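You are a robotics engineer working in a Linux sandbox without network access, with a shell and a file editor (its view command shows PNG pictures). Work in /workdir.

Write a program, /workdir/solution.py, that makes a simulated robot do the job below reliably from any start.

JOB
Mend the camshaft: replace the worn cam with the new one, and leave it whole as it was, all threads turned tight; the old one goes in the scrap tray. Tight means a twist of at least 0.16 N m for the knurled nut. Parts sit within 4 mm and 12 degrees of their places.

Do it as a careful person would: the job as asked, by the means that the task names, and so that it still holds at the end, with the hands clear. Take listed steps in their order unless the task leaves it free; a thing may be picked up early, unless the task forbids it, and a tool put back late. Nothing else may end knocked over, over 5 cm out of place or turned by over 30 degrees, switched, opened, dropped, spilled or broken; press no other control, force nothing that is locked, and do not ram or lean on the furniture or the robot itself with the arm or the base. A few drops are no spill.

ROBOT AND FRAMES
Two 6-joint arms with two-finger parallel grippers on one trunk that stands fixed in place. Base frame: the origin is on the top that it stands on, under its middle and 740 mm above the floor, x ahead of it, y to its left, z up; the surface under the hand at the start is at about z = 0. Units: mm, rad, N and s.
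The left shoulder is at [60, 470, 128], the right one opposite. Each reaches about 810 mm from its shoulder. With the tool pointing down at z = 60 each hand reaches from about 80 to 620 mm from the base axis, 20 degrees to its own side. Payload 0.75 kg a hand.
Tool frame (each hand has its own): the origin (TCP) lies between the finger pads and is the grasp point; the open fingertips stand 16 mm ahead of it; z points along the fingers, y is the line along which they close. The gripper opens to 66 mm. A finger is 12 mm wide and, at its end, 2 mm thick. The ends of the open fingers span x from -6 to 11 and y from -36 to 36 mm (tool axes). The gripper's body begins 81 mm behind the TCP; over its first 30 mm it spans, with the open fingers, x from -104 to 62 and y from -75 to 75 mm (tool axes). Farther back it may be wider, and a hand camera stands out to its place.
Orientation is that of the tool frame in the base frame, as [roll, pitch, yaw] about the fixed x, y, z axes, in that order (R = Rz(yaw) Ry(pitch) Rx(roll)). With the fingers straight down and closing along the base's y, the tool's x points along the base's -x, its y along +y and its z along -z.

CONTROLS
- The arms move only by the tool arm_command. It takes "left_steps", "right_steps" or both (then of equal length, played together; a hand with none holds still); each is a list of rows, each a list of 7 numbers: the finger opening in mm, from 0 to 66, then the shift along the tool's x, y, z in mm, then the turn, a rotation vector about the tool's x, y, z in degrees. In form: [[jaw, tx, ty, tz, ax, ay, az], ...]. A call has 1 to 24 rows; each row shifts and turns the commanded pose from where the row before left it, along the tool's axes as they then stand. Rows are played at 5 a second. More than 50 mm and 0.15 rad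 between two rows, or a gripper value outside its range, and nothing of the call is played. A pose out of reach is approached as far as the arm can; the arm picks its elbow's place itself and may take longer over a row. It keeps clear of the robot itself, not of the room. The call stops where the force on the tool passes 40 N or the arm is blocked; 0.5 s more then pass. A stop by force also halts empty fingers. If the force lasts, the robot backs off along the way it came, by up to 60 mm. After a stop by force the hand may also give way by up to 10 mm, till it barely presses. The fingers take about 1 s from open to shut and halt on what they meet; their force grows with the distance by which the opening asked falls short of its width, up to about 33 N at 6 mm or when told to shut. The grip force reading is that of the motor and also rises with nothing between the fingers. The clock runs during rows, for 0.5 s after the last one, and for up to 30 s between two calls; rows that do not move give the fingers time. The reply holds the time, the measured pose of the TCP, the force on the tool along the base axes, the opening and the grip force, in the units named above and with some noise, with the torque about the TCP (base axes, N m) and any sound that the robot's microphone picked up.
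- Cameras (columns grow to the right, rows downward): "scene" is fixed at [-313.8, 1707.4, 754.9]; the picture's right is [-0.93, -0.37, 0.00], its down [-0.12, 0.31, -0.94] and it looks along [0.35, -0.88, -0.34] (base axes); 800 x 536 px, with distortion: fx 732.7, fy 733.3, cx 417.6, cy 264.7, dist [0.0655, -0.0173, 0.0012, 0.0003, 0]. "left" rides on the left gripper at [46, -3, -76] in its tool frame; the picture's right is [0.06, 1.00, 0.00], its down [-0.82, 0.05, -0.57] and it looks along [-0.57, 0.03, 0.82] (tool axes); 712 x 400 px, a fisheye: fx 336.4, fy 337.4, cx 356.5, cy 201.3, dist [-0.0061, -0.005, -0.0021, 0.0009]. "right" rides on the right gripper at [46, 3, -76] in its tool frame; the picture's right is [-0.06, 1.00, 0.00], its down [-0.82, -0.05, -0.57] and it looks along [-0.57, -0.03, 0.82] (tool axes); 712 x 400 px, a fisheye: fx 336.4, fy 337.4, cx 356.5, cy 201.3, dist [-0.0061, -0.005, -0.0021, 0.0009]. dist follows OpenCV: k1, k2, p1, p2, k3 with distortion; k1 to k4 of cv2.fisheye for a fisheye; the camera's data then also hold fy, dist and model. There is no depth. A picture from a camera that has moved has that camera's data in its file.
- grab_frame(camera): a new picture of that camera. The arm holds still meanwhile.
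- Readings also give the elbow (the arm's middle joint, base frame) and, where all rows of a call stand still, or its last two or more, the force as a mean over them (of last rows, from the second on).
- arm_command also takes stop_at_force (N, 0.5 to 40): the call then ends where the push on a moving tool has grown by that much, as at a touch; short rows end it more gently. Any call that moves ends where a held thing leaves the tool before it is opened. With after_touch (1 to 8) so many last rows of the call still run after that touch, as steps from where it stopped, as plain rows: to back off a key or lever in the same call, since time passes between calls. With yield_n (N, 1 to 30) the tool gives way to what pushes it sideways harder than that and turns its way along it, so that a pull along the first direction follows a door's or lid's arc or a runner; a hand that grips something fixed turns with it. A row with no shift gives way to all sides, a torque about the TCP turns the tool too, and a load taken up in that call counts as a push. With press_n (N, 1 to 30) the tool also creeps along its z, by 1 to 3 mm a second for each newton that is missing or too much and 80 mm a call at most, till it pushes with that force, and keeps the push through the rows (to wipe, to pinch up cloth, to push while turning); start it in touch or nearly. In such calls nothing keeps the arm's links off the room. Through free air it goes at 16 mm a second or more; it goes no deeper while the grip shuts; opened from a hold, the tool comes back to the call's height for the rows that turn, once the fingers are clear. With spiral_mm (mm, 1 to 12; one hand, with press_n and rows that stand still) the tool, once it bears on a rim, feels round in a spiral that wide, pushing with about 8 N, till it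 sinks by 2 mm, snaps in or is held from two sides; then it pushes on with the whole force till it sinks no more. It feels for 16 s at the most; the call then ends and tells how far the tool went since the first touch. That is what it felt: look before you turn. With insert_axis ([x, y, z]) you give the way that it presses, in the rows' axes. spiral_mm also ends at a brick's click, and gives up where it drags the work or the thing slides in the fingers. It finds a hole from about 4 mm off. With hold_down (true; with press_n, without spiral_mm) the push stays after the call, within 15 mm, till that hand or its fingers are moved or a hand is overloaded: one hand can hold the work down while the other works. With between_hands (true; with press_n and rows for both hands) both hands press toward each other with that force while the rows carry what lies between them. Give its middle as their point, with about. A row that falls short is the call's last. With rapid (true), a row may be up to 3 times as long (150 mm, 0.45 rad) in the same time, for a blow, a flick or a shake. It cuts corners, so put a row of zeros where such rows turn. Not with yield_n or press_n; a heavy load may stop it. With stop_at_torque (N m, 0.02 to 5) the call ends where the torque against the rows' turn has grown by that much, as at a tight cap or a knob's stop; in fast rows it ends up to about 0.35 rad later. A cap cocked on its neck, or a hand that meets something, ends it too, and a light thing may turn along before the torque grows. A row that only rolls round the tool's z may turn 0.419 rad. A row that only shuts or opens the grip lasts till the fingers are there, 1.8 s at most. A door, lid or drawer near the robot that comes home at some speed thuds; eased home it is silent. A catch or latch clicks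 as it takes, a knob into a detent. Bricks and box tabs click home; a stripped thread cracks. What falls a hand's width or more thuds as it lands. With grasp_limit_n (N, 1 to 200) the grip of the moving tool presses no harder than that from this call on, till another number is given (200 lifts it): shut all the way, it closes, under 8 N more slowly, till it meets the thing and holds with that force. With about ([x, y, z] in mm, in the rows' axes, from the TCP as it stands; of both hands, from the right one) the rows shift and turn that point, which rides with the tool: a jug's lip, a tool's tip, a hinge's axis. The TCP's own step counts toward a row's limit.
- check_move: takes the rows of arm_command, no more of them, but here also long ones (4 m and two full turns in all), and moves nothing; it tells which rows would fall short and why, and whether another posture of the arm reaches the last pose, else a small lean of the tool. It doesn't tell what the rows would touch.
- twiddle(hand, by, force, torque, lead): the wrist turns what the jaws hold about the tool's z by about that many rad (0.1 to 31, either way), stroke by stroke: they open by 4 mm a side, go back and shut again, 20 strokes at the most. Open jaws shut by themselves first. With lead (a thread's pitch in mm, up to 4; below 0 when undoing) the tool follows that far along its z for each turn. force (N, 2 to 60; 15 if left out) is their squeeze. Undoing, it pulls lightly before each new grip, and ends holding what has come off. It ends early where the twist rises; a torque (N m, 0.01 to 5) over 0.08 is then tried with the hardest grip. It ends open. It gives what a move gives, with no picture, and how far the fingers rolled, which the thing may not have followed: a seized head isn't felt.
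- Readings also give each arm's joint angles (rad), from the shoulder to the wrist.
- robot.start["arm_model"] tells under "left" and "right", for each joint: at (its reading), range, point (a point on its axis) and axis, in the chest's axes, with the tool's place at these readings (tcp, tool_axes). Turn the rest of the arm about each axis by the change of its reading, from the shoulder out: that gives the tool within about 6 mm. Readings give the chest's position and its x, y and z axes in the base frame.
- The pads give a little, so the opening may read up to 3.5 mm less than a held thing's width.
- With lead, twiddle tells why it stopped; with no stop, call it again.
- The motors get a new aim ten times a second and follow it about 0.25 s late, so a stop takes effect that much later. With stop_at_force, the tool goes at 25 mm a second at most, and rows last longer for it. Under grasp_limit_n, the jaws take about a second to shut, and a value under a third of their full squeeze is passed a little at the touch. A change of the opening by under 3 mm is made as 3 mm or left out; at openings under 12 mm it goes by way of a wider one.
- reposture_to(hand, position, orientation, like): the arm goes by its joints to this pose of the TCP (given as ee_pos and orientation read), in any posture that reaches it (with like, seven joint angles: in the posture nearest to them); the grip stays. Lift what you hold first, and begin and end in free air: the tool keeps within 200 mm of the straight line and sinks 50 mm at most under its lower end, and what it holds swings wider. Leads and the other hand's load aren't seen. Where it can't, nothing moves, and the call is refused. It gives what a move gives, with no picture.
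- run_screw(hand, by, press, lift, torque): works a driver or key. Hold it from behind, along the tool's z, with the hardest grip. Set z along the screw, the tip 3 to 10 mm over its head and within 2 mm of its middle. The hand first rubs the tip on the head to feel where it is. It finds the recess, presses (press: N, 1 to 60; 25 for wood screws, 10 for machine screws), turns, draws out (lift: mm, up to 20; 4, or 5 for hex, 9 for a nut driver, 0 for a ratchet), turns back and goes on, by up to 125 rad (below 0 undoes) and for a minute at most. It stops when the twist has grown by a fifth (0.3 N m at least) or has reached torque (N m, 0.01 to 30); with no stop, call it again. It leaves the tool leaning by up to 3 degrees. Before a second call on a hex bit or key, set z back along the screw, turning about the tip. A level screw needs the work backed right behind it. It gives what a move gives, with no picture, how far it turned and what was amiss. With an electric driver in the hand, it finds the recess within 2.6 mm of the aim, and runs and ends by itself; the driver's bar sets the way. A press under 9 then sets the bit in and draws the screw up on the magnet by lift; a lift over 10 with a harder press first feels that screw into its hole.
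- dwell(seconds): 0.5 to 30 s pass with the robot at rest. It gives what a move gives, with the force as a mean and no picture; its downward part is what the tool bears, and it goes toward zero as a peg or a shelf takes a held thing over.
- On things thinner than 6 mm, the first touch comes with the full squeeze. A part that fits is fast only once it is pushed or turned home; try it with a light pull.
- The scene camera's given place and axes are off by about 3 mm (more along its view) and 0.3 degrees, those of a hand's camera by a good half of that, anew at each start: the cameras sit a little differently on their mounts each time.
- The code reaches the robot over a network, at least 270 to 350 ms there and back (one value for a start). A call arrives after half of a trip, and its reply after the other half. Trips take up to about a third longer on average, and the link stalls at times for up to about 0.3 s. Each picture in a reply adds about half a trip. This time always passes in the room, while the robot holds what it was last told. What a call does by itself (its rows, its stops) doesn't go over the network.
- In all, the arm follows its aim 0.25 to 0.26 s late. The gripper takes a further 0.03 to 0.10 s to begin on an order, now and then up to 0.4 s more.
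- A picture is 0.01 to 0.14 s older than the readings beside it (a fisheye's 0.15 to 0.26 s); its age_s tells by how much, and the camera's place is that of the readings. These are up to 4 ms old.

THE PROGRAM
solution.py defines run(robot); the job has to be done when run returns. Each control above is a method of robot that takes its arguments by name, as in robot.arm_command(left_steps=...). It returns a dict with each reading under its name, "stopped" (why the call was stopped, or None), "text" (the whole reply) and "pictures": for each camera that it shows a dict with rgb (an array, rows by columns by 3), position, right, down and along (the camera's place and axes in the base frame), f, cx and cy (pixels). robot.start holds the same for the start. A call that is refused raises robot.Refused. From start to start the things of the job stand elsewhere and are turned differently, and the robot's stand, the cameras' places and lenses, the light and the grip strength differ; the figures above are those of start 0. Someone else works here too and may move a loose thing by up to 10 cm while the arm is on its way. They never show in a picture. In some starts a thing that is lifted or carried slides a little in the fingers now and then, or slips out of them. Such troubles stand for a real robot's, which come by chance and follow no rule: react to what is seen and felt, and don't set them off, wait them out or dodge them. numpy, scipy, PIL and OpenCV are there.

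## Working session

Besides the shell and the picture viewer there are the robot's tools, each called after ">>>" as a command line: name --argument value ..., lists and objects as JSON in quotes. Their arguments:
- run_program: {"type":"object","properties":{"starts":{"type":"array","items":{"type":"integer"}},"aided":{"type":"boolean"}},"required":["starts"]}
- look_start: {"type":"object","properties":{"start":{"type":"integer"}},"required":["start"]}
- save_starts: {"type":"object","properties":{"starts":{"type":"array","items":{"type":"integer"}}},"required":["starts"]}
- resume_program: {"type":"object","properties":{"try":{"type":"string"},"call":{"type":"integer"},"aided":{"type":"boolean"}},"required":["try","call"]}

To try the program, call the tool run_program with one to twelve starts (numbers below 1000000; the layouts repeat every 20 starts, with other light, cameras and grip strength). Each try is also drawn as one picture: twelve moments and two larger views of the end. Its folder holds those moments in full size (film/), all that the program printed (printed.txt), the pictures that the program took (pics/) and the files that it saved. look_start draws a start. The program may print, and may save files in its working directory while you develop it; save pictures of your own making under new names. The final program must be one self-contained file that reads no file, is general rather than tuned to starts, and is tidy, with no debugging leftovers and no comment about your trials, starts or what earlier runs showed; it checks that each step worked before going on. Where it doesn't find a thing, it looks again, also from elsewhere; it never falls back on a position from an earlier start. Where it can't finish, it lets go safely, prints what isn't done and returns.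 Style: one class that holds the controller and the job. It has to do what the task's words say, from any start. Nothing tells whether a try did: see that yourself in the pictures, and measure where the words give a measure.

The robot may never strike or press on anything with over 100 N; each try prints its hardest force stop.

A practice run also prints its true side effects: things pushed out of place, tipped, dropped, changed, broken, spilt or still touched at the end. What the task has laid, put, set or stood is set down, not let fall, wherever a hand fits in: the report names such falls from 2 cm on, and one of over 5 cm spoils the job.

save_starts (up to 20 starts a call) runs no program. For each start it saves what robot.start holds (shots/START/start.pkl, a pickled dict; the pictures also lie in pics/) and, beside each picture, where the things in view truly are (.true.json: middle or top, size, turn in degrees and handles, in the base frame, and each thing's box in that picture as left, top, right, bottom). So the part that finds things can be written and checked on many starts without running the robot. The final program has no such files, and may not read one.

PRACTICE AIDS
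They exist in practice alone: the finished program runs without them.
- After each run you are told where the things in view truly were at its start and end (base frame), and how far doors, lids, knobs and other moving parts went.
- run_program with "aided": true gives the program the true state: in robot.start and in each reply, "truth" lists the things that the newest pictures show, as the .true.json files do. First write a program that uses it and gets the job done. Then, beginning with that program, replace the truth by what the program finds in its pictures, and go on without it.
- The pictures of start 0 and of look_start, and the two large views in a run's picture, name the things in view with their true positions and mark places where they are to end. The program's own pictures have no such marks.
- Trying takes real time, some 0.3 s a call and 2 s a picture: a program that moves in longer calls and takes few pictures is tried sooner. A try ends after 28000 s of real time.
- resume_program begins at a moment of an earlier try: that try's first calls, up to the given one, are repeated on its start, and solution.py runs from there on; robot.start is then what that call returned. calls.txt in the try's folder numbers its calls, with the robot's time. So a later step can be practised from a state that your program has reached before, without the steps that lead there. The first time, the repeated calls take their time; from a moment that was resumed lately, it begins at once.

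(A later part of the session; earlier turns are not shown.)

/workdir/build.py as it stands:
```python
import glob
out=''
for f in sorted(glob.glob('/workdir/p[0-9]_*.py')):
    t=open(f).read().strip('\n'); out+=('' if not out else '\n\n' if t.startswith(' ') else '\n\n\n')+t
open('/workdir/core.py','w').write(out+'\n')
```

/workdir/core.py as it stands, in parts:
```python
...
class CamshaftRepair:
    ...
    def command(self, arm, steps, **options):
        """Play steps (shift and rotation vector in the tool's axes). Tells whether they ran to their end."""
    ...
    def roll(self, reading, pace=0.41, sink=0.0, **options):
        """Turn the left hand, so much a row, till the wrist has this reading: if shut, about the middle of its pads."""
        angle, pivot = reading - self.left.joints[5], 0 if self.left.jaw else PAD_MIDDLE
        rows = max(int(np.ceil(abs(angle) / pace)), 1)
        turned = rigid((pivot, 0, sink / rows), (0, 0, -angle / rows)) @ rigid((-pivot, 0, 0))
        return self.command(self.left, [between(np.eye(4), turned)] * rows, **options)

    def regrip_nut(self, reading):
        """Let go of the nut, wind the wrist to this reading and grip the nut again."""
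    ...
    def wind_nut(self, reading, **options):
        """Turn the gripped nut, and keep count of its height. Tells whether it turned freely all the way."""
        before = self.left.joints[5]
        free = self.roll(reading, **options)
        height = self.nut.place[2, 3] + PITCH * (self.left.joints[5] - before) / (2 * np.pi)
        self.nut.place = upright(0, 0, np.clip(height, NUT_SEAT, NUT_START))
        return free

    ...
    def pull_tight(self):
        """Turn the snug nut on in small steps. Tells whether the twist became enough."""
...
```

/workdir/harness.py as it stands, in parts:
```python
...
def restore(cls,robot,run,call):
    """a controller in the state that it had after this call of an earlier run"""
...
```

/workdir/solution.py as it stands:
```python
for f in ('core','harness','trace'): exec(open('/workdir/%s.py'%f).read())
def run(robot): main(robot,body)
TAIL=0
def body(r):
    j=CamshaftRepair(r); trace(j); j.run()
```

```bash
cd /workdir && cat > exp_head.py <<'E'
for f in ('core','harness'): exec(open('/workdir/%s.py'%f).read())
def nut(j): return [(t['centre'][2],t['yaw']) for t in j.reply.get('truth',[]) if 'nut' in t['name']]
def down(j,push=0,sink=1.5):
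    arm,n=j.left,j.nut
    for stroke in range(11):
        j.regrip_nut(STROKE/2)
        if not stroke and push: j.command(arm,[np.r_[push*UP,0,0,0]])
        free=j.wind_nut(-STROKE/2,pace=0.14 if n.place[2,3]<NUT_SEAT+2.6 else 0.41,sink=sink,stop_at_torque=SNUG)
        print(nut(j),end=' ')
        if not free: break
    print('tight',j.pull_tight(),nut(j))
E
cat exp_head.py - > solution.py <<'E'
def run(robot):
    j=restore(CamshaftRepair,robot,'054_start9520',339)
    j.regrip_nut(-1.0); j.command(j.left,[np.r_[5*UP,0,0,0]]); j.roll(1.5); print(nut(j),j.reply['left_torque'])
    down(j,5)
E
```

```text
(no output)
```

>>> resume_program --try "054_start9520" --call 339 --aided true

```text
start 9520: the program ran to its end; ended at 793 s after 72 calls; force stops 0; side effects: cs nut is still touched; picture: runs/055_start9520/film.png
truly, at the start (base frame, mm): blue cam middle [241.0, 90.0, 65.0], turned -90.0 degrees; white cam middle [247.0, 93.0, 86.0], turned 150.0 degrees; new cam middle [215.0, -130.0, 6.0], turned 144.0 degrees; green cam middle [243.0, 93.0, 128.0], turned -150.0 degrees; yellow cam middle [243.0, 87.0, 149.0], turned -30.0 degrees; knurled nut middle [245.0, 90.0, 165.0], turned -90.0 degrees; worn cam middle [247.0, 87.0, 107.0], turned 30.0 degrees; scrap tray top [415.0, -130.0, 4.0], turned -110.0 degrees; cam switch housing middle [257.0, 90.0, 85.0], turned -90.0 degrees; scrap tray middle [415.0, -130.0, 18.0], turned -110.0 degrees; timing chart middle [410.0, 460.0, 133.0], turned -108.0 degrees
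truly, at the end (base frame, mm): blue cam middle [241.0, 90.0, 65.0], turned -90.0 degrees; white cam middle [247.0, 94.0, 86.0], turned 150.0 degrees; new cam middle [247.0, 87.0, 107.0], turned 31.0 degrees; green cam middle [243.0, 94.0, 128.0], turned -150.0 degrees; yellow cam middle [243.0, 87.0, 149.0], turned -31.0 degrees; knurled nut middle [245.0, 90.0, 163.0], turned -159.0 degrees; worn cam middle [417.0, -129.0, 10.0], turned 101.0 degrees; scrap tray top [415.0, -130.0, 4.0], turned -110.0 degrees; cam switch housing middle [257.0, 90.0, 85.0], turned -90.0 degrees; scrap tray middle [415.0, -130.0, 18.0], turned -110.0 degrees; timing chart middle [410.0, 460.0, 133.0], turned -108.0 degrees
[(172.0, -107.0)] [-0.06, -0.13, -0.27]
[(171.0, -61.0)] [(170.0, -22.0)] [(169.0, 18.0)] [(168.0, 59.0)] [(167.0, 99.0)] [(165.0, 140.0)] [(164.0, -179.0)] [(163.0, -139.0)] [(163.0, -150.0)] tight True [(163.0, -159.0)]
```

```bash
cd /workdir && python3 build.py && cp core.py solution.py && python3 lint.py; wc -l solution.py; ls; ls runs | tail -20
```

```text
unused local tray_patches eye
unused local finger_outline eye
unused def __init__
default rigid turn; default rigid shift; default upright yaw; default upright z; default forward jacobian; default base_pose errors; default tool_pose errors; default camera_pose errors; default joints_for near; default reaching most_lean; default expect joints; default calibrate joints; default sample outside; default cover margin; default shifts turns; default guesses count; default fit_edges reaches; default fit_edges step; default fit_thing starts; default ring count; default rectangle spacing; default rectangle margin; default unhidden margin; default edge tangents; default edge shown; default make_part neck; default make_part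 turned_patches; default slide speed; default gaps but; default clearance but; default clearance width; default viewpoint aside; default survey yaw; default choose_spot grip; default choose_spot taker; default move_load speed; default set_down grip; default set_down taker; default roll sink; default roll pace; 1785 solution.py
build.py
chk.py
core.py
crops.py
dbg.py
dev.py
drift.py
drops.py
ed.py
exp1.py
exp2.py
exp3.py
exp_head.py
falls.py
fr.pkl
fr.py
harness.py
lay.py
layouts.pkl
lies.pkl
lint.py
m1.png
m2.png
m3.png
mont.py
nf.py
nut2.py
nutlog.py
old
p1_geom.py
p2_arms.py
p3_vision.py
p4_shapes.py
p5_ctrl.py
p6_see.py
p7_hand.py
p8_shaft.py
p9_job.py
pics
rep.py
runs
shots
shove.py
solution.py
start0
stops.py
t.py
t10.py
t11.py
t12.py
t13.py
t14.py
t15.py
t16.py
t17.py
t18.py
t19.py
t2.py
t20.py
t21.py
t22.py
t23.py
t24.py
t25.py
t26.py
t27.py
t28.py
t29.py
t3.py
t30.py
t31.py
t32.py
t33.py
t4.py
t5.py
t6.py
t7.py
t8.py
t9.py
tr.py
trace.py
v
047_start9508
048_start10505
049_start10505
050_start10505
051_start10505
052_start10505
053_start10505
054_start9520
054_start9541
054_start9562
054_start9583
054_start9604
054_start9625
054_start9646
054_start9667
054_start9688
054_start9709
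054_start9730
054_start9751
055_start9520
```

```bash
cd /workdir && sed -n 1,420p solution.py
```

```text
"""Replace the worn cam of a camshaft.

The left hand undoes the nut, parks the parts that lie above the worn cam, and stacks them again over the new one.
The right hand takes the worn cam to the scrap tray. The arms' readings are too rough for such work, so each arm
keeps estimating its own errors from what its camera sees of the housing. Lengths are in mm, angles in rad.
"""
import itertools
from contextlib import suppress
from types import SimpleNamespace as Record

import cv2
import numpy as np
from scipy import ndimage
from scipy.spatial.transform import Rotation

OPEN = 66.0
TIP = 16.0
# The middle of the pads lies this far along the tool's x.
PAD_MIDDLE = 2.5
OVERTURNED = np.diag([-1.0, 1, -1, 1])


# ---------------------------------------------------------------- geometry

def rigid(shift=(0, 0, 0), turn=(0, 0, 0)):
    """The 4x4 pose with this shift and rotation vector."""
    pose = np.eye(4)
    pose[:3, :3] = cv2.Rodrigues(np.array(turn, float))[0]
    pose[:3, 3] = shift
    return pose


def framed(origin, axes):
    """The 4x4 pose with this origin and these three axes."""
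    return rigid(origin, Rotation.from_matrix(np.transpose(axes)).as_rotvec())


def upright(x, y, z=0.0, yaw=0.0):
    return rigid((x, y, z), (0, 0, yaw))


def invert(pose):
    back = np.eye(4)
    back[:3, :3] = pose[:3, :3].T
    back[:3, 3] = -pose[:3, 3] @ pose[:3, :3]
    return back


def between(first, second):
    """The shift and rotation vector that lead from one pose to another, in the axes of the first."""
    step = invert(first) @ second
    return np.r_[step[:3, 3], Rotation.from_matrix(step[:3, :3]).as_rotvec()]


def apart(first, second):
    """The distance and the angle between two poses."""
    return np.linalg.norm(between(first, second).reshape(2, 3), axis=1)


def stepped(pose, step):
    return pose @ rigid(step[:3], step[3:])


def carry(pose, points):
    return np.asarray(points, float) @ pose[:3, :3].T + pose[:3, 3]


def raised(pose, height):
    return rigid((0, 0, height)) @ pose


def levelled(pose):
    return upright(*pose[:3, 3], heading(pose))


def wrap(angle):
    return (angle + np.pi) % (2 * np.pi) - np.pi


def heading(pose):
    return np.arctan2(pose[1, 0], pose[0, 0])


def pointing_down(point, yaw):
    """The tool at this point, fingers straight down, its camera looking toward the given direction."""
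    return upright(*point, yaw) @ OVERTURNED


def forward(arm, joints, jacobian=False):
    """The tool's pose, by the arm's own model, at these joint angles."""
    pose, lines = np.eye(4), []
    for axis, point, angle in zip(arm.axes, arm.points, joints - arm.rest):
        lines.append((pose[:3, :3] @ axis, carry(pose, point)))
        step = rigid(turn=axis * angle)
        step[:3, 3] = point - step[:3, :3] @ point
        pose = pose @ step
    pose = pose @ arm.tool
    if not jacobian:
        return pose
    axes, points = np.array(lines).transpose(1, 0, 2)
    return pose, np.c_[np.cross(axes, pose[:3, 3] - points), axes].T


def inverse(arm, goal, joints):
    """The joint angles near the given ones that put the tool at the goal, or None."""
    joints = np.array(joints, float)
    for _ in range(40):
        pose, jacobian = forward(arm, joints, True)
        miss = (between(pose, goal).reshape(2, 3) @ pose[:3, :3].T).ravel()
        if np.abs(miss[:3]).max() < 0.01 and np.abs(miss[3:]).max() < 1e-4:
            return joints
        step = np.linalg.lstsq(jacobian, miss, rcond=None)[0]
        joints += step * min(1.0, 0.4 / np.abs(step).max())
    return None


# ---------------------------------------------------------------- the arms

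# How far each joint trails its command: by friction, by weight, and over how short a way back the friction turns round.
FRICTION = np.array([2.5, 11.0, 8.0, 2.0, 3.6, 3.8]) * 1e-3
SAG = np.array([0.0, -14.0, -7.5, 0.0, 0.0, 0.0]) * 1e-3
REVERSAL = np.array([2.0, 6.0, 6.0, 4.0, 6.0, 5.0]) * 1e-3
# What is unknown about an arm: its joint zeros, its camera's mount, its foot, and where it sees the housing.
ZEROS, MOUNT, FOOT, HOUSING = slice(0, 6), slice(6, 12), slice(12, 15), slice(15, 18)
SPREAD = np.r_[[0.015] * 3, [0.04] * 3, [1.5] * 3, [0.004] * 3, [3.0] * 3, 15, 15, 0.15]
# What those errors leave unexplained in a sighting.
PLAY = np.diag([0.25] * 3 + [0.002] * 3) ** 2


def base_pose(arm, errors=None):
    """The robot's base in the housing's frame, which is the frame of all true poses."""
    errors = arm.errors if errors is None else errors
    x, y, yaw = errors[HOUSING]
    return invert(upright(x, y, 0, yaw)) @ rigid(errors[FOOT])


def tool_pose(arm, joints, errors=None):
    """Where the tool truly is at these joint readings."""
    errors = arm.errors if errors is None else errors
    return base_pose(arm, errors) @ forward(arm, joints + errors[ZEROS])


def mount_pose(arm, errors):
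    return stepped(arm.mount, errors[MOUNT])


def camera_pose(arm, joints, errors=None):
    errors = arm.errors if errors is None else errors
    return tool_pose(arm, joints, errors) @ mount_pose(arm, errors)


def outward(arm, points):
    """The level way from the arm's shoulder to a point, or to each of several."""
    return np.asarray(points)[..., :2] - carry(base_pose(arm), arm.shoulder)[:2]


def bearing(arm, point):
    return np.arctan2(*outward(arm, point)[::-1])


def joints_for(arm, goal, near=None):
    """The joint readings at which the tool truly is at the goal, or None if that is out of easy reach."""
    goal = invert(base_pose(arm)) @ goal
    behind_the_post = goal[0, 3] < arm.shoulder[0] and goal[1, 3] * arm.side < 0
    if behind_the_post:
        return None
    if near is None:
        out = goal[:2, 3] - arm.shoulder[:2]
        near = np.array([np.arctan2(out[1], out[0]) * arm.axes[0, 2], 0.2, 1.4, 0, np.pi - 1.6, 0])
        near[5] = between(forward(arm, near), goal)[5] * arm.axes[5] @ arm.tool[:3, 2]
    joints = inverse(arm, goal, near)
    if joints is None:
        return None
    joints -= arm.errors[ZEROS]
    return joints if ((joints > arm.limits[:, 0]) & (joints < arm.limits[:, 1])).all() else None


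def reaching(arm, goal, most_lean=0.6):
    """Joint readings for the tool at the goal, leaning outward no more than it has to; None if it can't."""
    across = bearing(arm, goal[:3, 3]) - np.pi / 2
    for lean in np.arange(0, most_lean + 0.01, 0.05):
        leaning = rigid(turn=(lean * np.cos(across), lean * np.sin(across), 0)) @ goal
        leaning[:3, 3] = goal[:3, 3]
        joints = joints_for(arm, leaning)
        if joints is not None and joints[2] > arm.limits[2, 0] + 0.1:
            return joints
    return None


def drawn_in(arm, joints, share):
    """Joint readings for the tool as it is at the given ones, but nearer to the shoulder by this share; or None."""
    pose = tool_pose(arm, joints)
    return reaching(arm, upright(*(-share * outward(arm, pose[:3, 3]))) @ pose)


def can_work_at(arm, pose):
    """Whether the hand reaches this pose, and a little above it, with room to spare in its joints."""
    postures = [joints_for(arm, raised(pose, height)) for height in (0, 45)]
    return all(joints is not None and joints[2] > arm.limits[2, 0] + 0.15 and joints[4] > 0.35 and abs(joints[5]) < 2.75
               for joints in postures)


def wrist_turn(arm, poses):
    """For each pose of the tool, how far its camera looks away from straight ahead of the shoulder."""
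    out = outward(arm, poses[:, :3, 3])
    return abs(wrap(np.arctan2(-poses[:, 1, 0], -poses[:, 0, 0]) - np.arctan2(out[:, 1], out[:, 0])))


def burden(arm, joints):
    """The share of its usual sag and friction that each joint has in this posture."""
    return np.array([1, np.linalg.norm(forward(arm, joints)[:2, 3] - arm.shoulder[:2]) / 400, 1, 1, 1, 1])


def eased(rows):
    """Shares of a way, one a row, that start and end gently and otherwise keep the pace of so many rows."""
    weights = np.r_[0.5, np.ones(max(int(np.ceil(rows - 1.3)), 0)), 0.55, 0.25]
    return np.cumsum(weights) / weights.sum()


def assume_housing(arm, x, y, yaw):
    """Start the arm's estimate of where the housing stands in the base frame."""
    arm.prior[HOUSING] = arm.errors[HOUSING] = x, y, yaw


def loosen(arm, share):
    """Allow for the housing having moved since it was last seen, by this share of the first doubt about its place."""
    leeway = np.zeros(len(SPREAD))
    leeway[HOUSING] = share * SPREAD[HOUSING]
    arm.covariance = arm.covariance + np.diag(leeway ** 2)
    arm.prior, arm.prior_covariance, arm.sightings = arm.errors.copy(), arm.covariance, []


def foresee(arm, joints):
    """Where the arm's camera should see the housing at these joint readings (with none: its own tool).

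    Gives that pose and how it moves with each of the arm's errors.
    """
    pose, *nudged = [invert(mount_pose(arm, errors) if joints is None else camera_pose(arm, joints, errors))
                     for errors in (arm.errors, *(arm.errors + np.diag(SPREAD * 1e-4)))]
    return pose, np.transpose([between(pose, other) for other in nudged]) / (SPREAD * 1e-4)


def expect(arm, joints=None):
    """The foreseen pose and its covariance."""
    pose, slopes = foresee(arm, joints)
    return pose, slopes @ arm.covariance @ slopes.T + PLAY


def calibrate(arm, fit, joints=None):
    """Take in one more sighting and estimate the arm's errors anew from all of them."""
    doubt = np.linalg.inv(fit.knowledge + np.linalg.inv(PLAY) * 1e-6) + PLAY
    arm.sightings = arm.sightings + [(joints, fit.pose, np.linalg.inv(doubt))]
    for turn in range(3):
        knowledge = np.linalg.inv(arm.prior_covariance)
        pull = knowledge @ (arm.prior - arm.errors)
        for joints, seen, weight in arm.sightings:
            pose, slopes = foresee(arm, joints)
            miss = between(pose, seen)
            trust = 1 / (1 + miss @ weight @ miss / 16) if turn else 1.0
            knowledge += trust * slopes.T @ weight @ slopes
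            pull += trust * slopes.T @ weight @ miss
        arm.covariance = np.linalg.inv(knowledge)
        arm.errors = arm.errors + arm.covariance @ pull


# ---------------------------------------------------------------- pictures

BLUR = 0.3
# How far edges are sought, in pixels, round by round.
SHARP, SOFT = (7, 4, 3, 2), (14, 10, 7, 6)


def ramp(value, none, full):
    return np.clip((value - none) / (full - none), 0, 1)


def table_colour(rgb):
    """The commonest tan of a picture: all other colours are judged against it, whatever the light."""
    pixels = cv2.blur(rgb, (5, 5))[::4, ::4].reshape(-1, 3)
    pixels = pixels[(pixels[:, 1] > 60) & (pixels.max(1) < 250)]
    tints = np.log((pixels[:, ::2] + 4) / (pixels[:, 1:2] + 4))
    counts, reds, blues = np.histogram2d(*tints.T, (40, 35), ((-0.1, 0.3), (-0.43, -0.08)))
    warm_enough = reds[:-1, None] - blues[None, :-1] > 0.1
    peak = np.unravel_index(np.argmax(ndimage.gaussian_filter(counts, 1.5) * warm_enough), counts.shape)
    tan = np.linalg.norm(tints - [reds[peak[0]], blues[peak[1]]], axis=1) < 0.05
    return np.median(pixels[tan], axis=0) if tan.any() else np.array([150.0, 142, 117])


def shades_of(tone):
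    """For each colour that matters, how much each pixel looks like it (0 to 1)."""
    r, g, b = cv2.split(cv2.GaussianBlur(tone, (0, 0), 0.8))
    red, yellow, warm, light = np.log(r / g), np.log(g / b), np.log(r / b), (r + g + b) / 3
    tan = ramp(abs(red), 0.12, 0.06) * ramp(warm, -0.17, -0.07) * ramp(warm, 0.28, 0.14)
    plain = ramp(warm, -0.07, -0.17) * ramp(warm, -0.75, -0.55) * ramp(abs(red + 0.08), 0.3, 0.18)
    dark = ramp(light, 0.55, 0.35) * ramp(abs(red), 0.5, 0.3) * ramp(warm, 0.5, 0.25)
    return dict(
        table=tan * ramp(light, 0.3, 0.45), grey=plain * ramp(light, 0.35, 0.55), white=plain * ramp(light, 0.95, 1.35),
        dark=dark, steel=np.maximum(plain, dark), light=3 * np.log(np.minimum(np.minimum(r, g), b)),
        red=ramp(red, 0.25, 0.5) * ramp(yellow, 0.4, 0.2), green=ramp(red, -0.25, -0.5) * ramp(yellow, -0.2, -0.05),
        golden=ramp(yellow, 0.12, 0.4) * ramp(red, -0.25, -0.1))


def project(view, points):
    """Pixels of points that are given in the camera's frame."""
    off = np.hypot(points[..., 0], points[..., 1]) + 1e-9
    angle = np.minimum(np.arctan2(off, points[..., 2]), 1.5)
    bent = angle * np.polyval([*view.dist[::-1], 1], angle * angle)
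    return points[..., :2] * (bent / off)[..., None] * view.focus + view.centre


def sample(image, pixels, outside=0):
    grid = pixels.reshape(-1, pixels.shape[-2], 2).astype(np.float32)
    values = [cv2.remap(image, grid[first:first + 30000], None, cv2.INTER_LINEAR, borderValue=(outside,) * 4)
              for first in range(0, len(grid), 30000)]
    return np.concatenate(values).reshape(pixels.shape[:-1] + image.shape[2:])


def cover(view, corners, margin=3):
    """Mark what a convex body, given by its corners in the camera's frame, hides."""
    mask = np.zeros(view.clear.shape, np.uint8)
    for low, high in zip(*[np.linspace(*corners, 7)[first:first + 6] for first in (0, 1)]):
        pixels = project(view, np.vstack([low, high, (low + np.roll(low, 1, 0)) / 2, (high + np.roll(high, 1, 0)) / 2]))
        cv2.fillConvexPoly(mask, cv2.convexHull(pixels.round().astype(np.int32)), 1)
    view.clear[cv2.dilate(mask, np.ones((2 * margin + 1,) * 2)) > 0] = 0


def unmasked(view):
    return Record(**{**vars(view), "clear": np.ones_like(view.clear)})


def make_view(picture, tool, width):
    """A picture made ready for the searches. `tool` is the tool's pose in the camera's frame."""
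    rgb = picture["rgb"].astype(np.float32)
    tone = ((rgb + 8) / (table_colour(rgb) + 8)).astype(np.float32)
    view = Record(tone=tone, shades=shades_of(tone), focus=np.array([picture["f"], picture["fy"]]),
                  centre=np.array([picture["cx"], picture["cy"]]), dist=np.array(picture["dist"]))
    rows, columns = np.indices(rgb.shape[:2])
    view.clear = (np.hypot(columns - view.centre[0], rows - view.centre[1]) < 1.03 * view.focus[0]).astype(np.float32)
    for side in (-1, 1):
        cover(view, carry(tool, (FINGER + [0, width / 2, 0]) * [1, side, 1]))
    return view


def support(view, patches, pose, trials):
    """How well the picture bears out a thing's coloured patches, for trial steps away from a pose (camera frame)."""
    turns = pose[:3, :3] @ Rotation.from_rotvec(trials[:, 3:]).as_matrix()
    shifts = carry(pose, trials[:, :3])
    total = np.zeros(len(trials))
    for points, shade, weight in patches:
        if len(points):
            pixels = project(view, points @ turns.transpose(0, 2, 1) + shifts[:, None])
            likeness = 0.3 + (view.shades[shade] - 0.3) * view.clear
            total += weight * sample(likeness, pixels, 0.3).mean(1)
    return total / sum(max(weight, 0) for _, _, weight in patches)


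def shifts(extent, spacing, turns=(0.0,)):
    """Trial steps over a level square, each with these turns about the upright."""
    line = np.arange(-extent, extent + 0.01, spacing)
    x, y, turn = (values.ravel() for values in np.meshgrid(line, line, turns))
    return np.c_[x, y, np.zeros((len(x), 3)), turn]


def guesses(view, world, thing, middle, extent, count=5):
    """The likeliest poses of a thing that stands level within `extent` of a pose, with their scores, the best first.

    `world` is the frame of that pose as seen from the camera.
    """
    round_patches, turned_patches = thing.patches(None)
    spacing = thing.radius / 6
    trials, found = shifts(extent, spacing), []
    scores = support(view, round_patches, world @ middle, trials) - 3e-4 * np.hypot(*trials[:, :2].T)
    for _ in range(count):
        step = trials[np.argmax(scores)]
        scores[np.hypot(*(trials - step)[:, :2].T) < thing.radius] = -np.inf
        place, near = stepped(middle, step), shifts(spacing, spacing / 2, thing.turns)
        fits = support(view, round_patches + turned_patches, world @ place, near)
        found.append((fits.max(), stepped(place, near[np.argmax(fits)])))
    return found


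def home_in(view, patches, pose, spread):
    """The step from a pose at which the patches fit best, by rounds of trials drawn from its covariance."""
    draw, mean, scatter = np.random.default_rng(0), np.zeros(6), spread
    stiffness = np.linalg.inv(spread)
    for _ in range(7):
        trials = draw.multivariate_normal(mean, scatter, 400, method="eigh")
        score = support(view, patches, pose, trials) - 0.004 * ((trials @ stiffness) * trials).sum(1)
        best = trials[np.argsort(-score)[:40]]
        mean, scatter = best.mean(0), 1.3 * np.cov(best.T) + 0.002 * spread
    return mean


def edge_offsets(view, pixels, normals, shade, reach):
    """How far along its outward normal each edge point is seen (nan: not at all).

    The shade is the one inside the edge; "any" takes every change of colour, and None means a thin dark line.
    """
    along = np.arange(-reach - 4, reach + 4.1, 0.5)
    lines = pixels[:, None] + normals[:, None] * along[:, None]
    beside = normals[:, None, ::-1] * [1, -1]
    tone = np.mean([sample(view.tone, lines + side * beside) for side in (-1, 0, 1)], axis=0)
    likeness = sample(view.shades.get(shade, view.shades["light"]), lines)
    inner, outer = np.roll(likeness, 5, 1), np.roll(likeness, -5, 1)
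    if shade:
        slope = np.linalg.norm(ndimage.gaussian_filter1d(tone, 1.5, axis=1, order=1), axis=2)
        strength = slope if shade == "any" else slope * ramp(inner - outer, 0.1, 0.35)
    else:
        dip = ndimage.gaussian_filter1d(tone.mean(2), 1.5, axis=1, order=2)
        strength = 2 * dip * ramp(np.minimum(inner, outer) - likeness, 0.05, 0.2)
    peak = np.argmax((strength * (1 - 0.5 * (along / (reach + 4)) ** 2))[:, 8:-8], axis=1) + 8
    rows = np.arange(len(peak))
    before, top, after = (strength[rows, peak + shift] for shift in (-1, 0, 1))
    offset = along[peak] + 0.25 * (before - after) / np.minimum(before - 2 * top + after, -1e-6)
    found = (top > 0.012) & (top >= np.maximum(before, after)) & (sample(view.clear, lines)[rows, peak] > 0.99)
    return np.where(found, offset, np.nan)


def fit_edges(view, outline, pose, spread, step=None, reaches=SHARP):
    """Fit a thing's edges to the picture.
```

```bash
cd /workdir && sed -n 420,860p solution.py
```

```text
    """Fit a thing's edges to the picture.

    `outline(eye)` lists the edges that show from a place in the thing's frame. `pose` (camera frame) and its covariance
    `spread` tell what is known before. Blur shifts each kind of edge a little, and that is fitted along with the pose.
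    """
    step = np.zeros(6) if step is None else step.copy()
    nudges = np.diag([0.1] * 3 + [1e-3] * 3)
    for reach in reaches:
        now = stepped(pose, step)
        edges = outline(invert(now)[:3, 3])
        slopes, offsets = [np.zeros((0, 6 + len(edges)))], [np.zeros(0)]
        for (points, tangents, outward, shade), kind in zip(edges, np.eye(len(edges))):
            if not len(points):
                continue
            pixels = project(view, carry(now, points))
            normals = (project(view, carry(now, points + 0.1 * tangents)) - pixels)[:, ::-1] * [1, -1]
            normals *= np.sign(((project(view, carry(now, points + 0.1 * outward)) - pixels) * normals).sum(1))[:, None]
            normals /= np.linalg.norm(normals, axis=1)[:, None] + 1e-12
            shown = np.minimum(*(sample(view.clear, pixels + side * normals) for side in (3, -3))) > 0.99
            moves = [((project(view, carry(stepped(pose, step + nudge), points)) - pixels) * normals).sum(1)
                     / nudge.sum() for nudge in nudges]
            slopes.append(np.c_[np.transpose(moves), np.tile(kind * bool(shade), (len(points), 1))][shown])
            offsets.append(edge_offsets(view, pixels, normals, shade, reach)[shown])
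        slopes, offsets = np.vstack(slopes), np.concatenate(offsets)
        sought, found = len(offsets), np.isfinite(offsets)
        slopes, offsets, change = slopes[found], offsets[found], np.zeros(slopes.shape[1])
        stiffness = np.eye(len(change)) / BLUR ** 2
        stiffness[:6, :6] = np.linalg.inv(spread)
        for scale in np.geomspace(reach, reach / 5, 8):
            weights = 1 / (1 + ((offsets - slopes @ change) / scale) ** 2) ** 2 / 0.6 ** 2
            knowledge = slopes.T @ (slopes * weights[:, None])
            change = np.linalg.solve(knowledge + stiffness, slopes.T @ (weights * offsets) - stiffness[:, :6] @ step)
        step += change[:6]
    lost_to_blur = knowledge[:6, 6:] @ np.linalg.solve((knowledge + stiffness)[6:, 6:], knowledge[6:, :6])
    good = int((abs(offsets - slopes @ change) < 0.4 * reaches[-1]).sum())
    return Record(pose=stepped(pose, step), step=step, knowledge=knowledge[:6, :6] - lost_to_blur,
                  good=good, sought=sought, share=good / max(sought, 1))


def fit_thing(view, thing, pose, spread, starts=()):
    """Fit a thing near a pose (camera frame): by its colours if the pose is rough, then by its edges.

    `starts` are further steps from which to try the edges.
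    """
    rough = np.sqrt(np.trace(spread[:3, :3])) > 2
    step = home_in(view, sum(thing.patches(invert(pose)[:3, 3]), []), pose, spread) if rough else np.zeros(6)
    fits = [fit_edges(view, thing.outline, pose, spread, start, thing.reaches) for start in (step, *starts)]
    fit = max(fits, key=lambda fit: fit.good)
    fit.sure = fit.share > 0.6 and fit.good > thing.least_edges
    return fit


def spread_about(pose, sizes):
    """The covariance, in a pose's own axes, of errors of these sizes along and about the axes of its frame."""
    axes = np.kron(np.eye(2), pose[:3, :3])
    return axes.T @ np.diag(sizes) ** 2 @ axes


def bands(part, eye):
    """Patches just inside and just outside the outline that a part has from this eye."""
    outer_edges = [geometry for *geometry, shade in part.any_outline(eye) if shade == part.kind]
    points, tangents, outward = map(np.vstack, zip(*outer_edges))
    aside = np.cross(tangents, eye - points)
    aside *= (2 * np.sign((aside * outward).sum(1)) / np.linalg.norm(aside, axis=1))[:, None]
    return [(points - aside, part.kind, 1), (points + aside, part.kind, -1)]


def fit_lie(views, worlds, part, lie, spot):
    """Fit a part that lies in a certain way near a spot to several views. `worlds` give the spot's frame in each."""
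    best, steps = (-np.inf, None), shifts(14, 2)
    for yaw in np.radians(np.arange(0, 360, 10) if part.lobed or abs(lie[2, 2]) < 0.9 else [0]):
        place = upright(*spot, yaw) @ lie
        trials = steps @ np.kron(np.eye(2), place[:3, :3])
        scores = sum(support(view, bands(part, invert(world @ place)[:3, 3]), world @ place, trials)
                     for view, world in zip(views, worlds))
        best = max(best, (scores.max(), stepped(place, trials[np.argmax(scores)])), key=lambda pair: pair[0])
    place = best[1]
    spread = spread_about(place, [2.5, 2.5, 3, 0.04, 0.04, 0.12])
    fits = [fit_edges(view, part.any_outline, world @ place, spread) for view, world in zip(views, worlds)]
    good, sought = sum(fit.good for fit in fits), sum(fit.sought for fit in fits)
    return Record(place=settled(lie, stepped(place, np.mean([fit.step for fit in fits], axis=0))), lie=lie,
                  score=good - 0.7 * (sought - good) + 100 * best[0],
                  sure=good > 0.55 * sought and good > 40 * len(views) and best[0] > 0.45 * len(views))


# ---------------------------------------------------------------- what the things look like

UP = np.array([0.0, 0, 1])
# One finger from its tip back, y counted outward from the pad (tool frame).
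FINGER = np.array([[[-1.6, 0, 16], [8.4, 0, 16], [8.4, 2, 16], [-1.6, 2, 16]],
                   [[-19, 0, -76], [28, 0, -76], [28, 55, -76], [-19, 55, -76]]], float)
# The housing's frame stands on the table under the shaft, with x toward the column of switches.
DIAL_RADIUS, DIAL_HEIGHT = 58.0, 50.5
FLANGE = ((-62.0, -85, 0), (86.0, 85, 5))
BODY = ((-62.0, -64, 5), (84, 64, 50))
SWITCHES = ((52.0, -16, 50), (79, 16, 158))
PLATE = ((80.0, -21.8, 50), (84.0, 21.8, 158))
STACK = ((-25.0, -25, 60), (25, 25, 172))
TRAY = ((-64.0, -54, 0), (64, 54, 35))
TRAY_FLOOR = 4.0
TRAY_WALLS = [((-65, -55, 0), (-59, 55, 35)), ((59, -55, 0), (65, 55, 35)),
              ((-65, -55, 0), (65, -49, 35)), ((-65, 49, 0), (65, 55, 35))]
# The robot's own post and the feet of its arms, in the base frame.
STAND = [((-42, -42, 0), (42, 42, 50)), ((-32, -28, 0), (28, 28, 120)),
         ((-55, -16, 0), (6, 16, 200)), ((-130, -16, 0), (-20, 16, 420)),
         *(((back, y - half, 0), (front, y + half, top)) for y in (470, -470)
           for back, front, half, top in ((-40, 160, 98, 16), (-5, 125, 65, 200), (-135, 0, 55, 55)))]
# How a hand can be tilted with its fingertips on the table. The farthest two lie a quarter turn apart.
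TILTS = np.radians([0, 15, -15, 27, -27, 39, -39, -51])
HEX_TOP, NUT_SEAT, NUT_START, STUD_TOP, PITCH = 156.0, 156.0, 163.5, 171.4, 1.25


def ring(radius, height, count=24):
    angles = np.linspace(0, 2 * np.pi, count, endpoint=False)
    return np.c_[radius * np.cos(angles), radius * np.sin(angles), np.full(count, float(height))]


def polygon(corners, height, spacing):
    """Points along the sides of a level polygon, and their outward directions. The corners go anticlockwise."""
    points, normals = [], []
    for first, second in zip(corners, np.roll(corners, -1, 0)):
        side = np.append(second - first, 0)
        count = max(int(np.linalg.norm(side) / spacing) - 1, 1)
        points += [np.append(first, height) + side * share for share in np.arange(1, count + 1) / (count + 1)]
        normals += [np.cross(side, UP) / np.linalg.norm(side)] * count
    return np.array(points), np.array(normals)


def rectangle(box, height, margin=0.0, spacing=8.0):
    (x0, y0, _), (x1, y1, _) = np.add(box, [[-margin], [margin]])
    return polygon(np.array([[x0, y0], [x1, y0], [x1, y1], [x0, y1]]), height, spacing)


def unhidden(eye, points, boxes, margin=1.5):
    """Which points can be seen from the eye past these boxes."""
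    free = np.ones(len(points), bool)
    rays = eye - points + 1e-9
    for low, high in boxes:
        first, second = (np.subtract(low, margin) - points) / rays, (np.add(high, margin) - points) / rays
        free &= np.maximum(first, second).min(1) < np.maximum(np.minimum(first, second).max(1), 0)
    return free


def edge(points, outward, shade, shown=slice(None), tangents=None):
    tangents = np.cross(UP, outward) if tangents is None else tangents
    return points[shown], tangents[shown], outward[shown], shade


def circle(radius, height, count):
    return edge(ring(radius, height, count), ring(1, 0, count), "any")


def silhouette(eye, points, outward, bottom, top):
    """Lift the points of an upright body's footprint to the height at which the eye sees its outline."""
    facing = ((eye - points) * outward).sum(1) > 0
    return np.c_[points[:, :2], np.where(facing == (eye[2] > top), bottom, top)]


def housing_outline(eye):
    tall = [STACK, SWITCHES, PLATE]
    rim = ring(DIAL_RADIUS, DIAL_HEIGHT, 90)
    spokes = np.vstack([ring(radius, DIAL_HEIGHT, 6) for radius in np.arange(26, 37, 2)])
    across = np.cross(UP, spokes) / np.hypot(*spokes[:, :2].T)[:, None]
    flange, flange_out = rectangle(FLANGE, 0, spacing=6)
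    flange = silhouette(eye, flange, flange_out, 0, FLANGE[1][2])
    plate, plate_out = rectangle(PLATE, PLATE[1][2], spacing=2)
    far = (((eye - plate) * plate_out).sum(1) < 0) & (plate_out[:, 0] > -0.5)
    stud = ring(3.08, STUD_TOP, 14)
    return [edge(rim, ring(1, 0, 90), "light", unhidden(eye, rim, tall)),
            edge(spokes, across, None, unhidden(eye, spokes, tall)),
            edge(flange, flange_out, "grey", unhidden(eye, flange, tall + [BODY]) & (flange_out[:, 1] != 0)),
            edge(plate, plate_out, "grey", far & unhidden(eye, plate, [STACK])),
            edge(stud, ring(1, 0, 14), "grey", np.full(14, np.hypot(*eye[:2]) < 0.7 * (eye[2] - STUD_TOP)))]


def housing_patches(eye):
    """Coloured patches of the assembled unit: those that are round about the shaft, and the others."""
    tall = [STACK, SWITCHES, PLATE]
    around = np.vstack([rectangle(FLANGE, 0, margin, 22)[0] for margin in (7, 22)])
    column = np.vstack([rectangle(SWITCHES, height, -8, 6)[0] + [3, 0, 0] for height in (110, 158)])
    patches = [(np.vstack([ring(43, DIAL_HEIGHT, 16), ring(55, DIAL_HEIGHT)]), "white", 3, tall),
               (ring(63, DIAL_HEIGHT), "white", -1, tall), (ring(63, DIAL_HEIGHT), "grey", 1, tall),
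               (np.vstack([ring(13, 173, 10), ring(20, 154, 12)]), "golden", 2, []),
               (rectangle(FLANGE, 5, -6, 22)[0], "grey", 2, tall), (around, "table", 2, tall + [BODY]),
               (column, "dark", 1, [STACK])]
    patches = [(points if eye is None else points[unhidden(eye, points, boxes, 0)], shade, weight)
               for points, shade, weight, boxes in patches]
    return patches[:4], patches[4:]


def tray_patches(eye):
    inside, around = rectangle(TRAY, 18, -10, 14)[0], rectangle(TRAY, 18, 20, 14)[0]
    return ([(np.vstack([ring(20, 18, 6), ring(45, 18, 14)]), "steel", 2), (ring(105, 18), "table", 1)],
            [(inside, "steel", 2), (inside, "dark", 1), (around, "table", 2)])


def tray_outline(eye):
    rim, out = rectangle(TRAY, 0, spacing=4)
    off_the_corners = (TRAY[1][:2] - abs(rim[:, :2])).max(1) > 12
    return [edge(silhouette(eye, rim, out, 0, TRAY[1][2]), out, "steel", off_the_corners)]


def make_housing():
    return Record(name="camshaft unit", kind="unit", outline=housing_outline, patches=housing_patches,
                  radius=DIAL_RADIUS, turns=np.radians(np.arange(-60, 61, 6)), reaches=SHARP, least_edges=45,
                  place=np.eye(4), boxes=[FLANGE, BODY, SWITCHES, PLATE, STACK])


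def make_tray():
    return Record(name="scrap tray", kind="tray", outline=tray_outline, patches=tray_patches, radius=TRAY[1][0],
                  turns=np.radians(np.arange(-90, 90, 6)), reaches=SOFT, least_edges=48, place=None, boxes=TRAY_WALLS)


def drum(eye, rim, out, bottom, top, shade):
    """The outline of an upright body with this footprint, from any side: along its rims and along its two flanks."""
    facing = ((eye - rim) * out).sum(1) > 0
    flanks = np.flatnonzero(facing != np.roll(facing, 1)).repeat(5)
    points = rim[flanks] + np.resize(np.linspace(bottom + 1, top - 1, 5), len(flanks))[:, None] * UP
    return [edge(silhouette(eye, rim, out, bottom, top), out, shade),
            edge(points, out[flanks], shade, tangents=np.tile(UP, (len(flanks), 1)))]


def beside(eye, edges, radius, bottom, top):
    """Those parts of some edges that are seen neither before nor behind a cylinder round the z axis."""
    kept = []
    for points, tangents, out, shade in edges:
        rays = points - eye + 1e-9
        limits = np.sort((np.array([[bottom], [top]]) - eye[2]) / rays[:, 2], axis=0)
        nearest = np.clip(-(rays[:, :2] @ eye[:2]) / (rays[:, :2] ** 2).sum(1), *limits)
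        kept.append(edge(points, out, shade, np.hypot(*(eye + nearest[:, None] * rays)[:, :2].T) > radius, tangents))
    return kept


def make_part(name, shade, seat, rim, height, outline, any_outline, pitches, turned_patches=(), neck=0.0):
    """A part of the stack, with the footprint `rim` above its neck. Its frame lies in the middle of its underside.

    `outline` lists the edges that tell its pose best while it lies face up, `any_outline` those for any way of lying.
    `pitches` are the angles, in degrees from face up, at which it may come to rest or to lean after a fall.
    """
    radius, seat = -rim[:, 0].min(), upright(0, 0, seat)
    face = np.vstack([ring(radius - 2.5, height, 20), ring(11.5, height, 10)])

    def patches(eye):
        around = ring(radius + 8, height / 2)
        if eye is not None:
            around = silhouette(eye, ring(radius + 3, 0), ring(1, 0), neck, height)
        return [(face, shade, 2), (around[3:-2] if turned_patches else around, shade, -2)], list(turned_patches)

    part = Record(name=name, kind=shade, radius=radius, neck=neck, height=height, lobed=bool(turned_patches), rim=rim,
                  hull=np.vstack([rim + neck * UP, rim + height * UP, ring(12, 0)]),
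                  boxes=[((-radius, -radius, 0), (rim[:, 0].max(), radius, height))],
                  outline=outline, any_outline=any_outline, patches=patches, reaches=SHARP, least_edges=25,
                  seat=seat, place=seat, lie=np.eye(4), tumbled=False)
    part.turns = np.radians(np.arange(0, 360, 6) if part.lobed else [0])
    part.lies = [resting(part, rigid(turn=(0, pitch, 0))) for pitch in np.radians(pitches)]
    part.grips = grips_on(part, np.eye(4), [0])
    return part


def make_nut():
    rim, out = ring(16.9, 0, 72), ring(1, 0, 72)

    def outline(eye):
        return [edge(silhouette(eye, rim, out, 3.2, 16.5), out, "any"), circle(5.2, 17, 20)]

    def any_outline(eye):
        knurl = beside(eye, drum(eye, rim, out, 4.3, 16.5, "golden"), 13.5, 0, 4)
        collar = beside(eye, drum(eye, ring(12.9, 0, 36), out[::2], 0, 4, "golden"), 17, 4, 17)
        return knurl + collar + ([circle(5, 17, 20)] if eye[2] > 17 else [circle(5, 0, 20), circle(12.6, 0, 36)])

    return make_part("nut", "golden", NUT_START, ring(17, 0), 17, outline, any_outline, (0, 50, 90, 130, 180), neck=3)


def make_spacer(name, seat):
    """While a spacer lies flat, its sides mirror whatever is round it, so only the edges of its face count."""
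    def outline(eye):
        return [circle(15.65, 10 * (eye[2] > 10), 60), circle(8.8, 10 * (eye[2] > 10), 30)]

    def any_outline(eye):
        return drum(eye, ring(15.9, 0, 48), ring(1, 0, 48), 0, 10, "steel") + outline(eye)

    return make_part(name, "steel", seat, ring(16, 0), 10, outline, any_outline, (0, 50, 90))


def make_cam(name, shade, seat):
    """A cam, with its lobe along its x."""
    corners = ring(1, 0, 72) * np.interp(abs(wrap(np.arange(72) * np.pi / 36)), np.radians([20, 35]), [31, 23])[:, None]
    rim, out = polygon(corners[:, :2], 0, 9)
    bore, bore_out = polygon(ring(8.5, 0, 6)[:, :2], 11, 1.5)
    arrow, arrow_out = polygon(np.array([[29, 0], [13.5, 5.8], [13.5, -5.8]]), 11, 1.7)

    def outline(eye):
        side_hidden = ((eye - rim) * out).sum(1) < 0
        return [edge(silhouette(eye, rim, out, 0, 11), out, shade, side_hidden | (np.linalg.norm(eye) > 230)),
                edge(bore, -bore_out, shade, ((eye - bore) * bore_out).sum(1) > 0), edge(arrow, -arrow_out, shade)]

    def any_outline(eye):
        return drum(eye, rim, out, 0, 11, shade) + [edge(bore * [1, 1, eye[2] > 11], bore_out, "any"),
                                                    edge(arrow, -arrow_out, "any", np.full(len(arrow), eye[2] > 40))]

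    lobe = np.array([[x, y, 11] for x in (23, 27) for y in (-9, -5.5, 5.5, 9)], float)
    mark = np.array([[15.5, -2.5, 11], [15.5, 2.5, 11], [19, 0, 11], [22, 0, 11]])
    turned_patches = [(lobe, shade, 1), (mark, shade, -1)]
    cam = make_part(name, shade, seat, corners, 11, outline, any_outline, (0, 90, 180), turned_patches)
    cam.noted = False
    # On edge, a cam stands on its lobe or has rolled till the lobe's corner stops it.
    cam.lies += [resting(cam, cam.lies[1] @ upright(0, 0, 0, roll)) for roll in np.radians([62, -62])]
    return cam


def middle(part, place):
    return carry(place, (0, 0, part.height / 2))


def underside(part, place):
    return carry(place, part.hull)[:, 2].min()


def face_up(place):
    return place[2, 2] > 0.7


def resting(part, place):
    """The part turned as at this place, but with its middle over the origin and resting on the table."""
    return rigid((*-middle(part, place)[:2], -underside(part, place))) @ place


def settled(lie, place):
    """The pose nearest to this place in which a part lies in this way."""
    return levelled(place @ invert(lie)) @ lie


def grips_on(part, place, tilts):
    """The tool's poses, in the part's frame, for holding it across a level diameter where it lies.

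    The hand is tilted about that diameter by each of the given angles, in the positive ones with its camera on top.
    """
    flat, grips = abs(place[2, 2]) > 0.7, []
    if not flat:
        yaws = np.arctan2(place[1, 2], place[0, 2]) + np.array([0, np.pi])
    else:
        yaws = heading(place) + np.radians([0, 30, -30, 180, 150, -150] if part.lobed else np.arange(0, 360, 30))
    for tilt, yaw in itertools.product(tilts, yaws):
        frame, depth = upright(*middle(part, place), yaw), 5 if flat else 8
        if flat:
            tips_above_rim = 1.5 + 5 * (np.cos(tilt) + abs(np.sin(tilt)))
            frame[2, 3] = underside(part, place) + part.neck * face_up(place) + tips_above_rim
        across = carry(invert(frame) @ place, part.hull)[:, 1]
        grips.append(frame @ rigid((0, (across.min() + across.max()) / 2, 0), (0, tilt, 0))
                     @ OVERTURNED @ rigid((-PAD_MIDDLE, 0, depth - TIP)))
    return invert(place) @ grips


def span(part, grip):
    """How wide the part is between the fingers."""
    return np.ptp(part.hull @ grip[:3, 1])


def opening_for(part):
    """How wide to open the fingers round a loose part."""
    return min(2 * part.radius + 24, OPEN)


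def tipped(part, place, grip):
    """How the part lies once the hand that holds it so has tilted as far as it can, the way that turns its face up."""
    tool = place @ grip
    ends = [resting(part, rigid(turn=tool[:3, 1] * (limit - np.arcsin(tool[2, 0]))) @ place)
            for limit in (TILTS.min(), TILTS.max())]
    return max(ends, key=lambda end: end[2, 2])


def tipping_grips(part, place):
    """The grips by which a part on edge can be laid over, and one on its face stood on edge, a cam on its lobe."""
    grips = grips_on(part, place, TILTS)
    lobe, _, face = np.transpose([tipped(part, place, grip)[2, :3] for grip in grips])
    return grips[face > 0.6 if place[2, 2] > -0.7 else (face > -0.05) & ((lobe < -0.95) | (not part.lobed))]


def shaft_grips(part, place):
    """The grips that keep the fingers off the switches with the part at this place on the shaft, the handiest first."""
    along = (place @ part.grips)[:, 0, 0]
    order = np.argsort(along)
    return part.grips[order[abs(along[order]) > abs(along).max() - 0.05] if part.lobed else order]


def on_shaft(part):
    return part.place is not None and np.hypot(*part.place[:2, 3]) < 10


def finger_outline(eye):
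    """The tips of the open fingers and the flanks next to them (tool frame)."""
    back, edges = np.linspace(2, 22, 11)[:, None], []
    far, near, outer = FINGER[0, :3] + [0, OPEN / 2, 0]
    for side in ([1, 1, 1], [1, -1, 1]):
        for points, outward in ((np.linspace(far, near, 10)[1:-1], [0, -1, 0]),
                                (far + back * [-0.18, 0, -1], [-1, -1, 0]),
                                (outer + back * [0.17, 0.5, -1], [1, 0, 0])):
            edges.append(edge(points * side, np.tile(outward, (len(points), 1)) * side, "dark",
                              tangents=np.gradient(points, axis=0) * side))
    return edges


def hand_points(width):
    """Points on the outside of a hand that is open this wide (tool frame)."""
    fingers = [(x * (1 + back / 45), side * (width / 2 + 3 + 0.55 * back), TIP - back)
               for back in (0, 12, 24, 36, 52, 70) for x in (-6, 11) for side in (-1, 1)]
    body = [(x, y, -72) for x in np.linspace(-106, 68, 8) for y in np.linspace(-77, 77, 7)]
    wrist = [(x, y, z) for z, x0, x1, half in ((-115, -106, 75, 77), (-165, -60, 60, 60), (-220, -60, 60, 60))
             for x in (x0, 0, x1) for y in (-half, 0, half) if x or y]
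    return np.array([(0, 0, TIP + 2)] + fingers + body + wrist)


def gap_to_box(points, box):
    return np.linalg.norm(np.maximum(np.maximum(box[0] - points, points - box[1]), 0), axis=-1)


# ---------------------------------------------------------------- the job

# The robot rounds the shifts and turns of a row to this.
GRAIN = np.repeat([0.1, np.radians(0.01)], 3)
# Where a hand looks over the table from and where it waits: x, y (to the hand's own side) and z in the base frame.
LOOKOUTS = ((120, 330, 320), (260, 250, 320), (180, 120, 310), (380, 170, 310), (20, 200, 310))
REST = (260, 470, 330)
# The map of the table: the size of a cell, and how far it reaches from the shaft.
CELL, MAP_REACH = 5.0, 600.0
TALL = 270.0
# The room that a swinging hand should keep, and the detours to get it. Each stop on a detour is given by three shares:
# of the arm's way, of the wrist's turn, and of the way in toward the shoulder.
MARGIN = 14.0
DETOURS = ([], [(0.5, 0.5, 0.2)], [(0.5, 0.5, 0.4)], [(0.5, 0, 0)], [(0.5, 1, 0)],
           [(0, 0, 0.25)], [(1, 1, 0.25)], [(0, 0, 0.25), (1, 1, 0.25)])
# Shifts of a hand that looks for the housing, each with how much the housing may have moved if it comes to that look.
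GLANCES = (((0, 0, 0), 0.04), ((25, 0, -20), 0.2), ((40, 130, -60), 0.5), ((40, -130, -60), 0.5))
# A part's underside is free of the shaft at this height.
ABOVE_STUD = 190.0
# How far the wrist turns the nut with one grip.
STROKE = 5.6
# The twist at which the nut has come down on the stack, and the twist to tighten it to (N m).
SNUG, TIGHT = 0.14, 0.32
```

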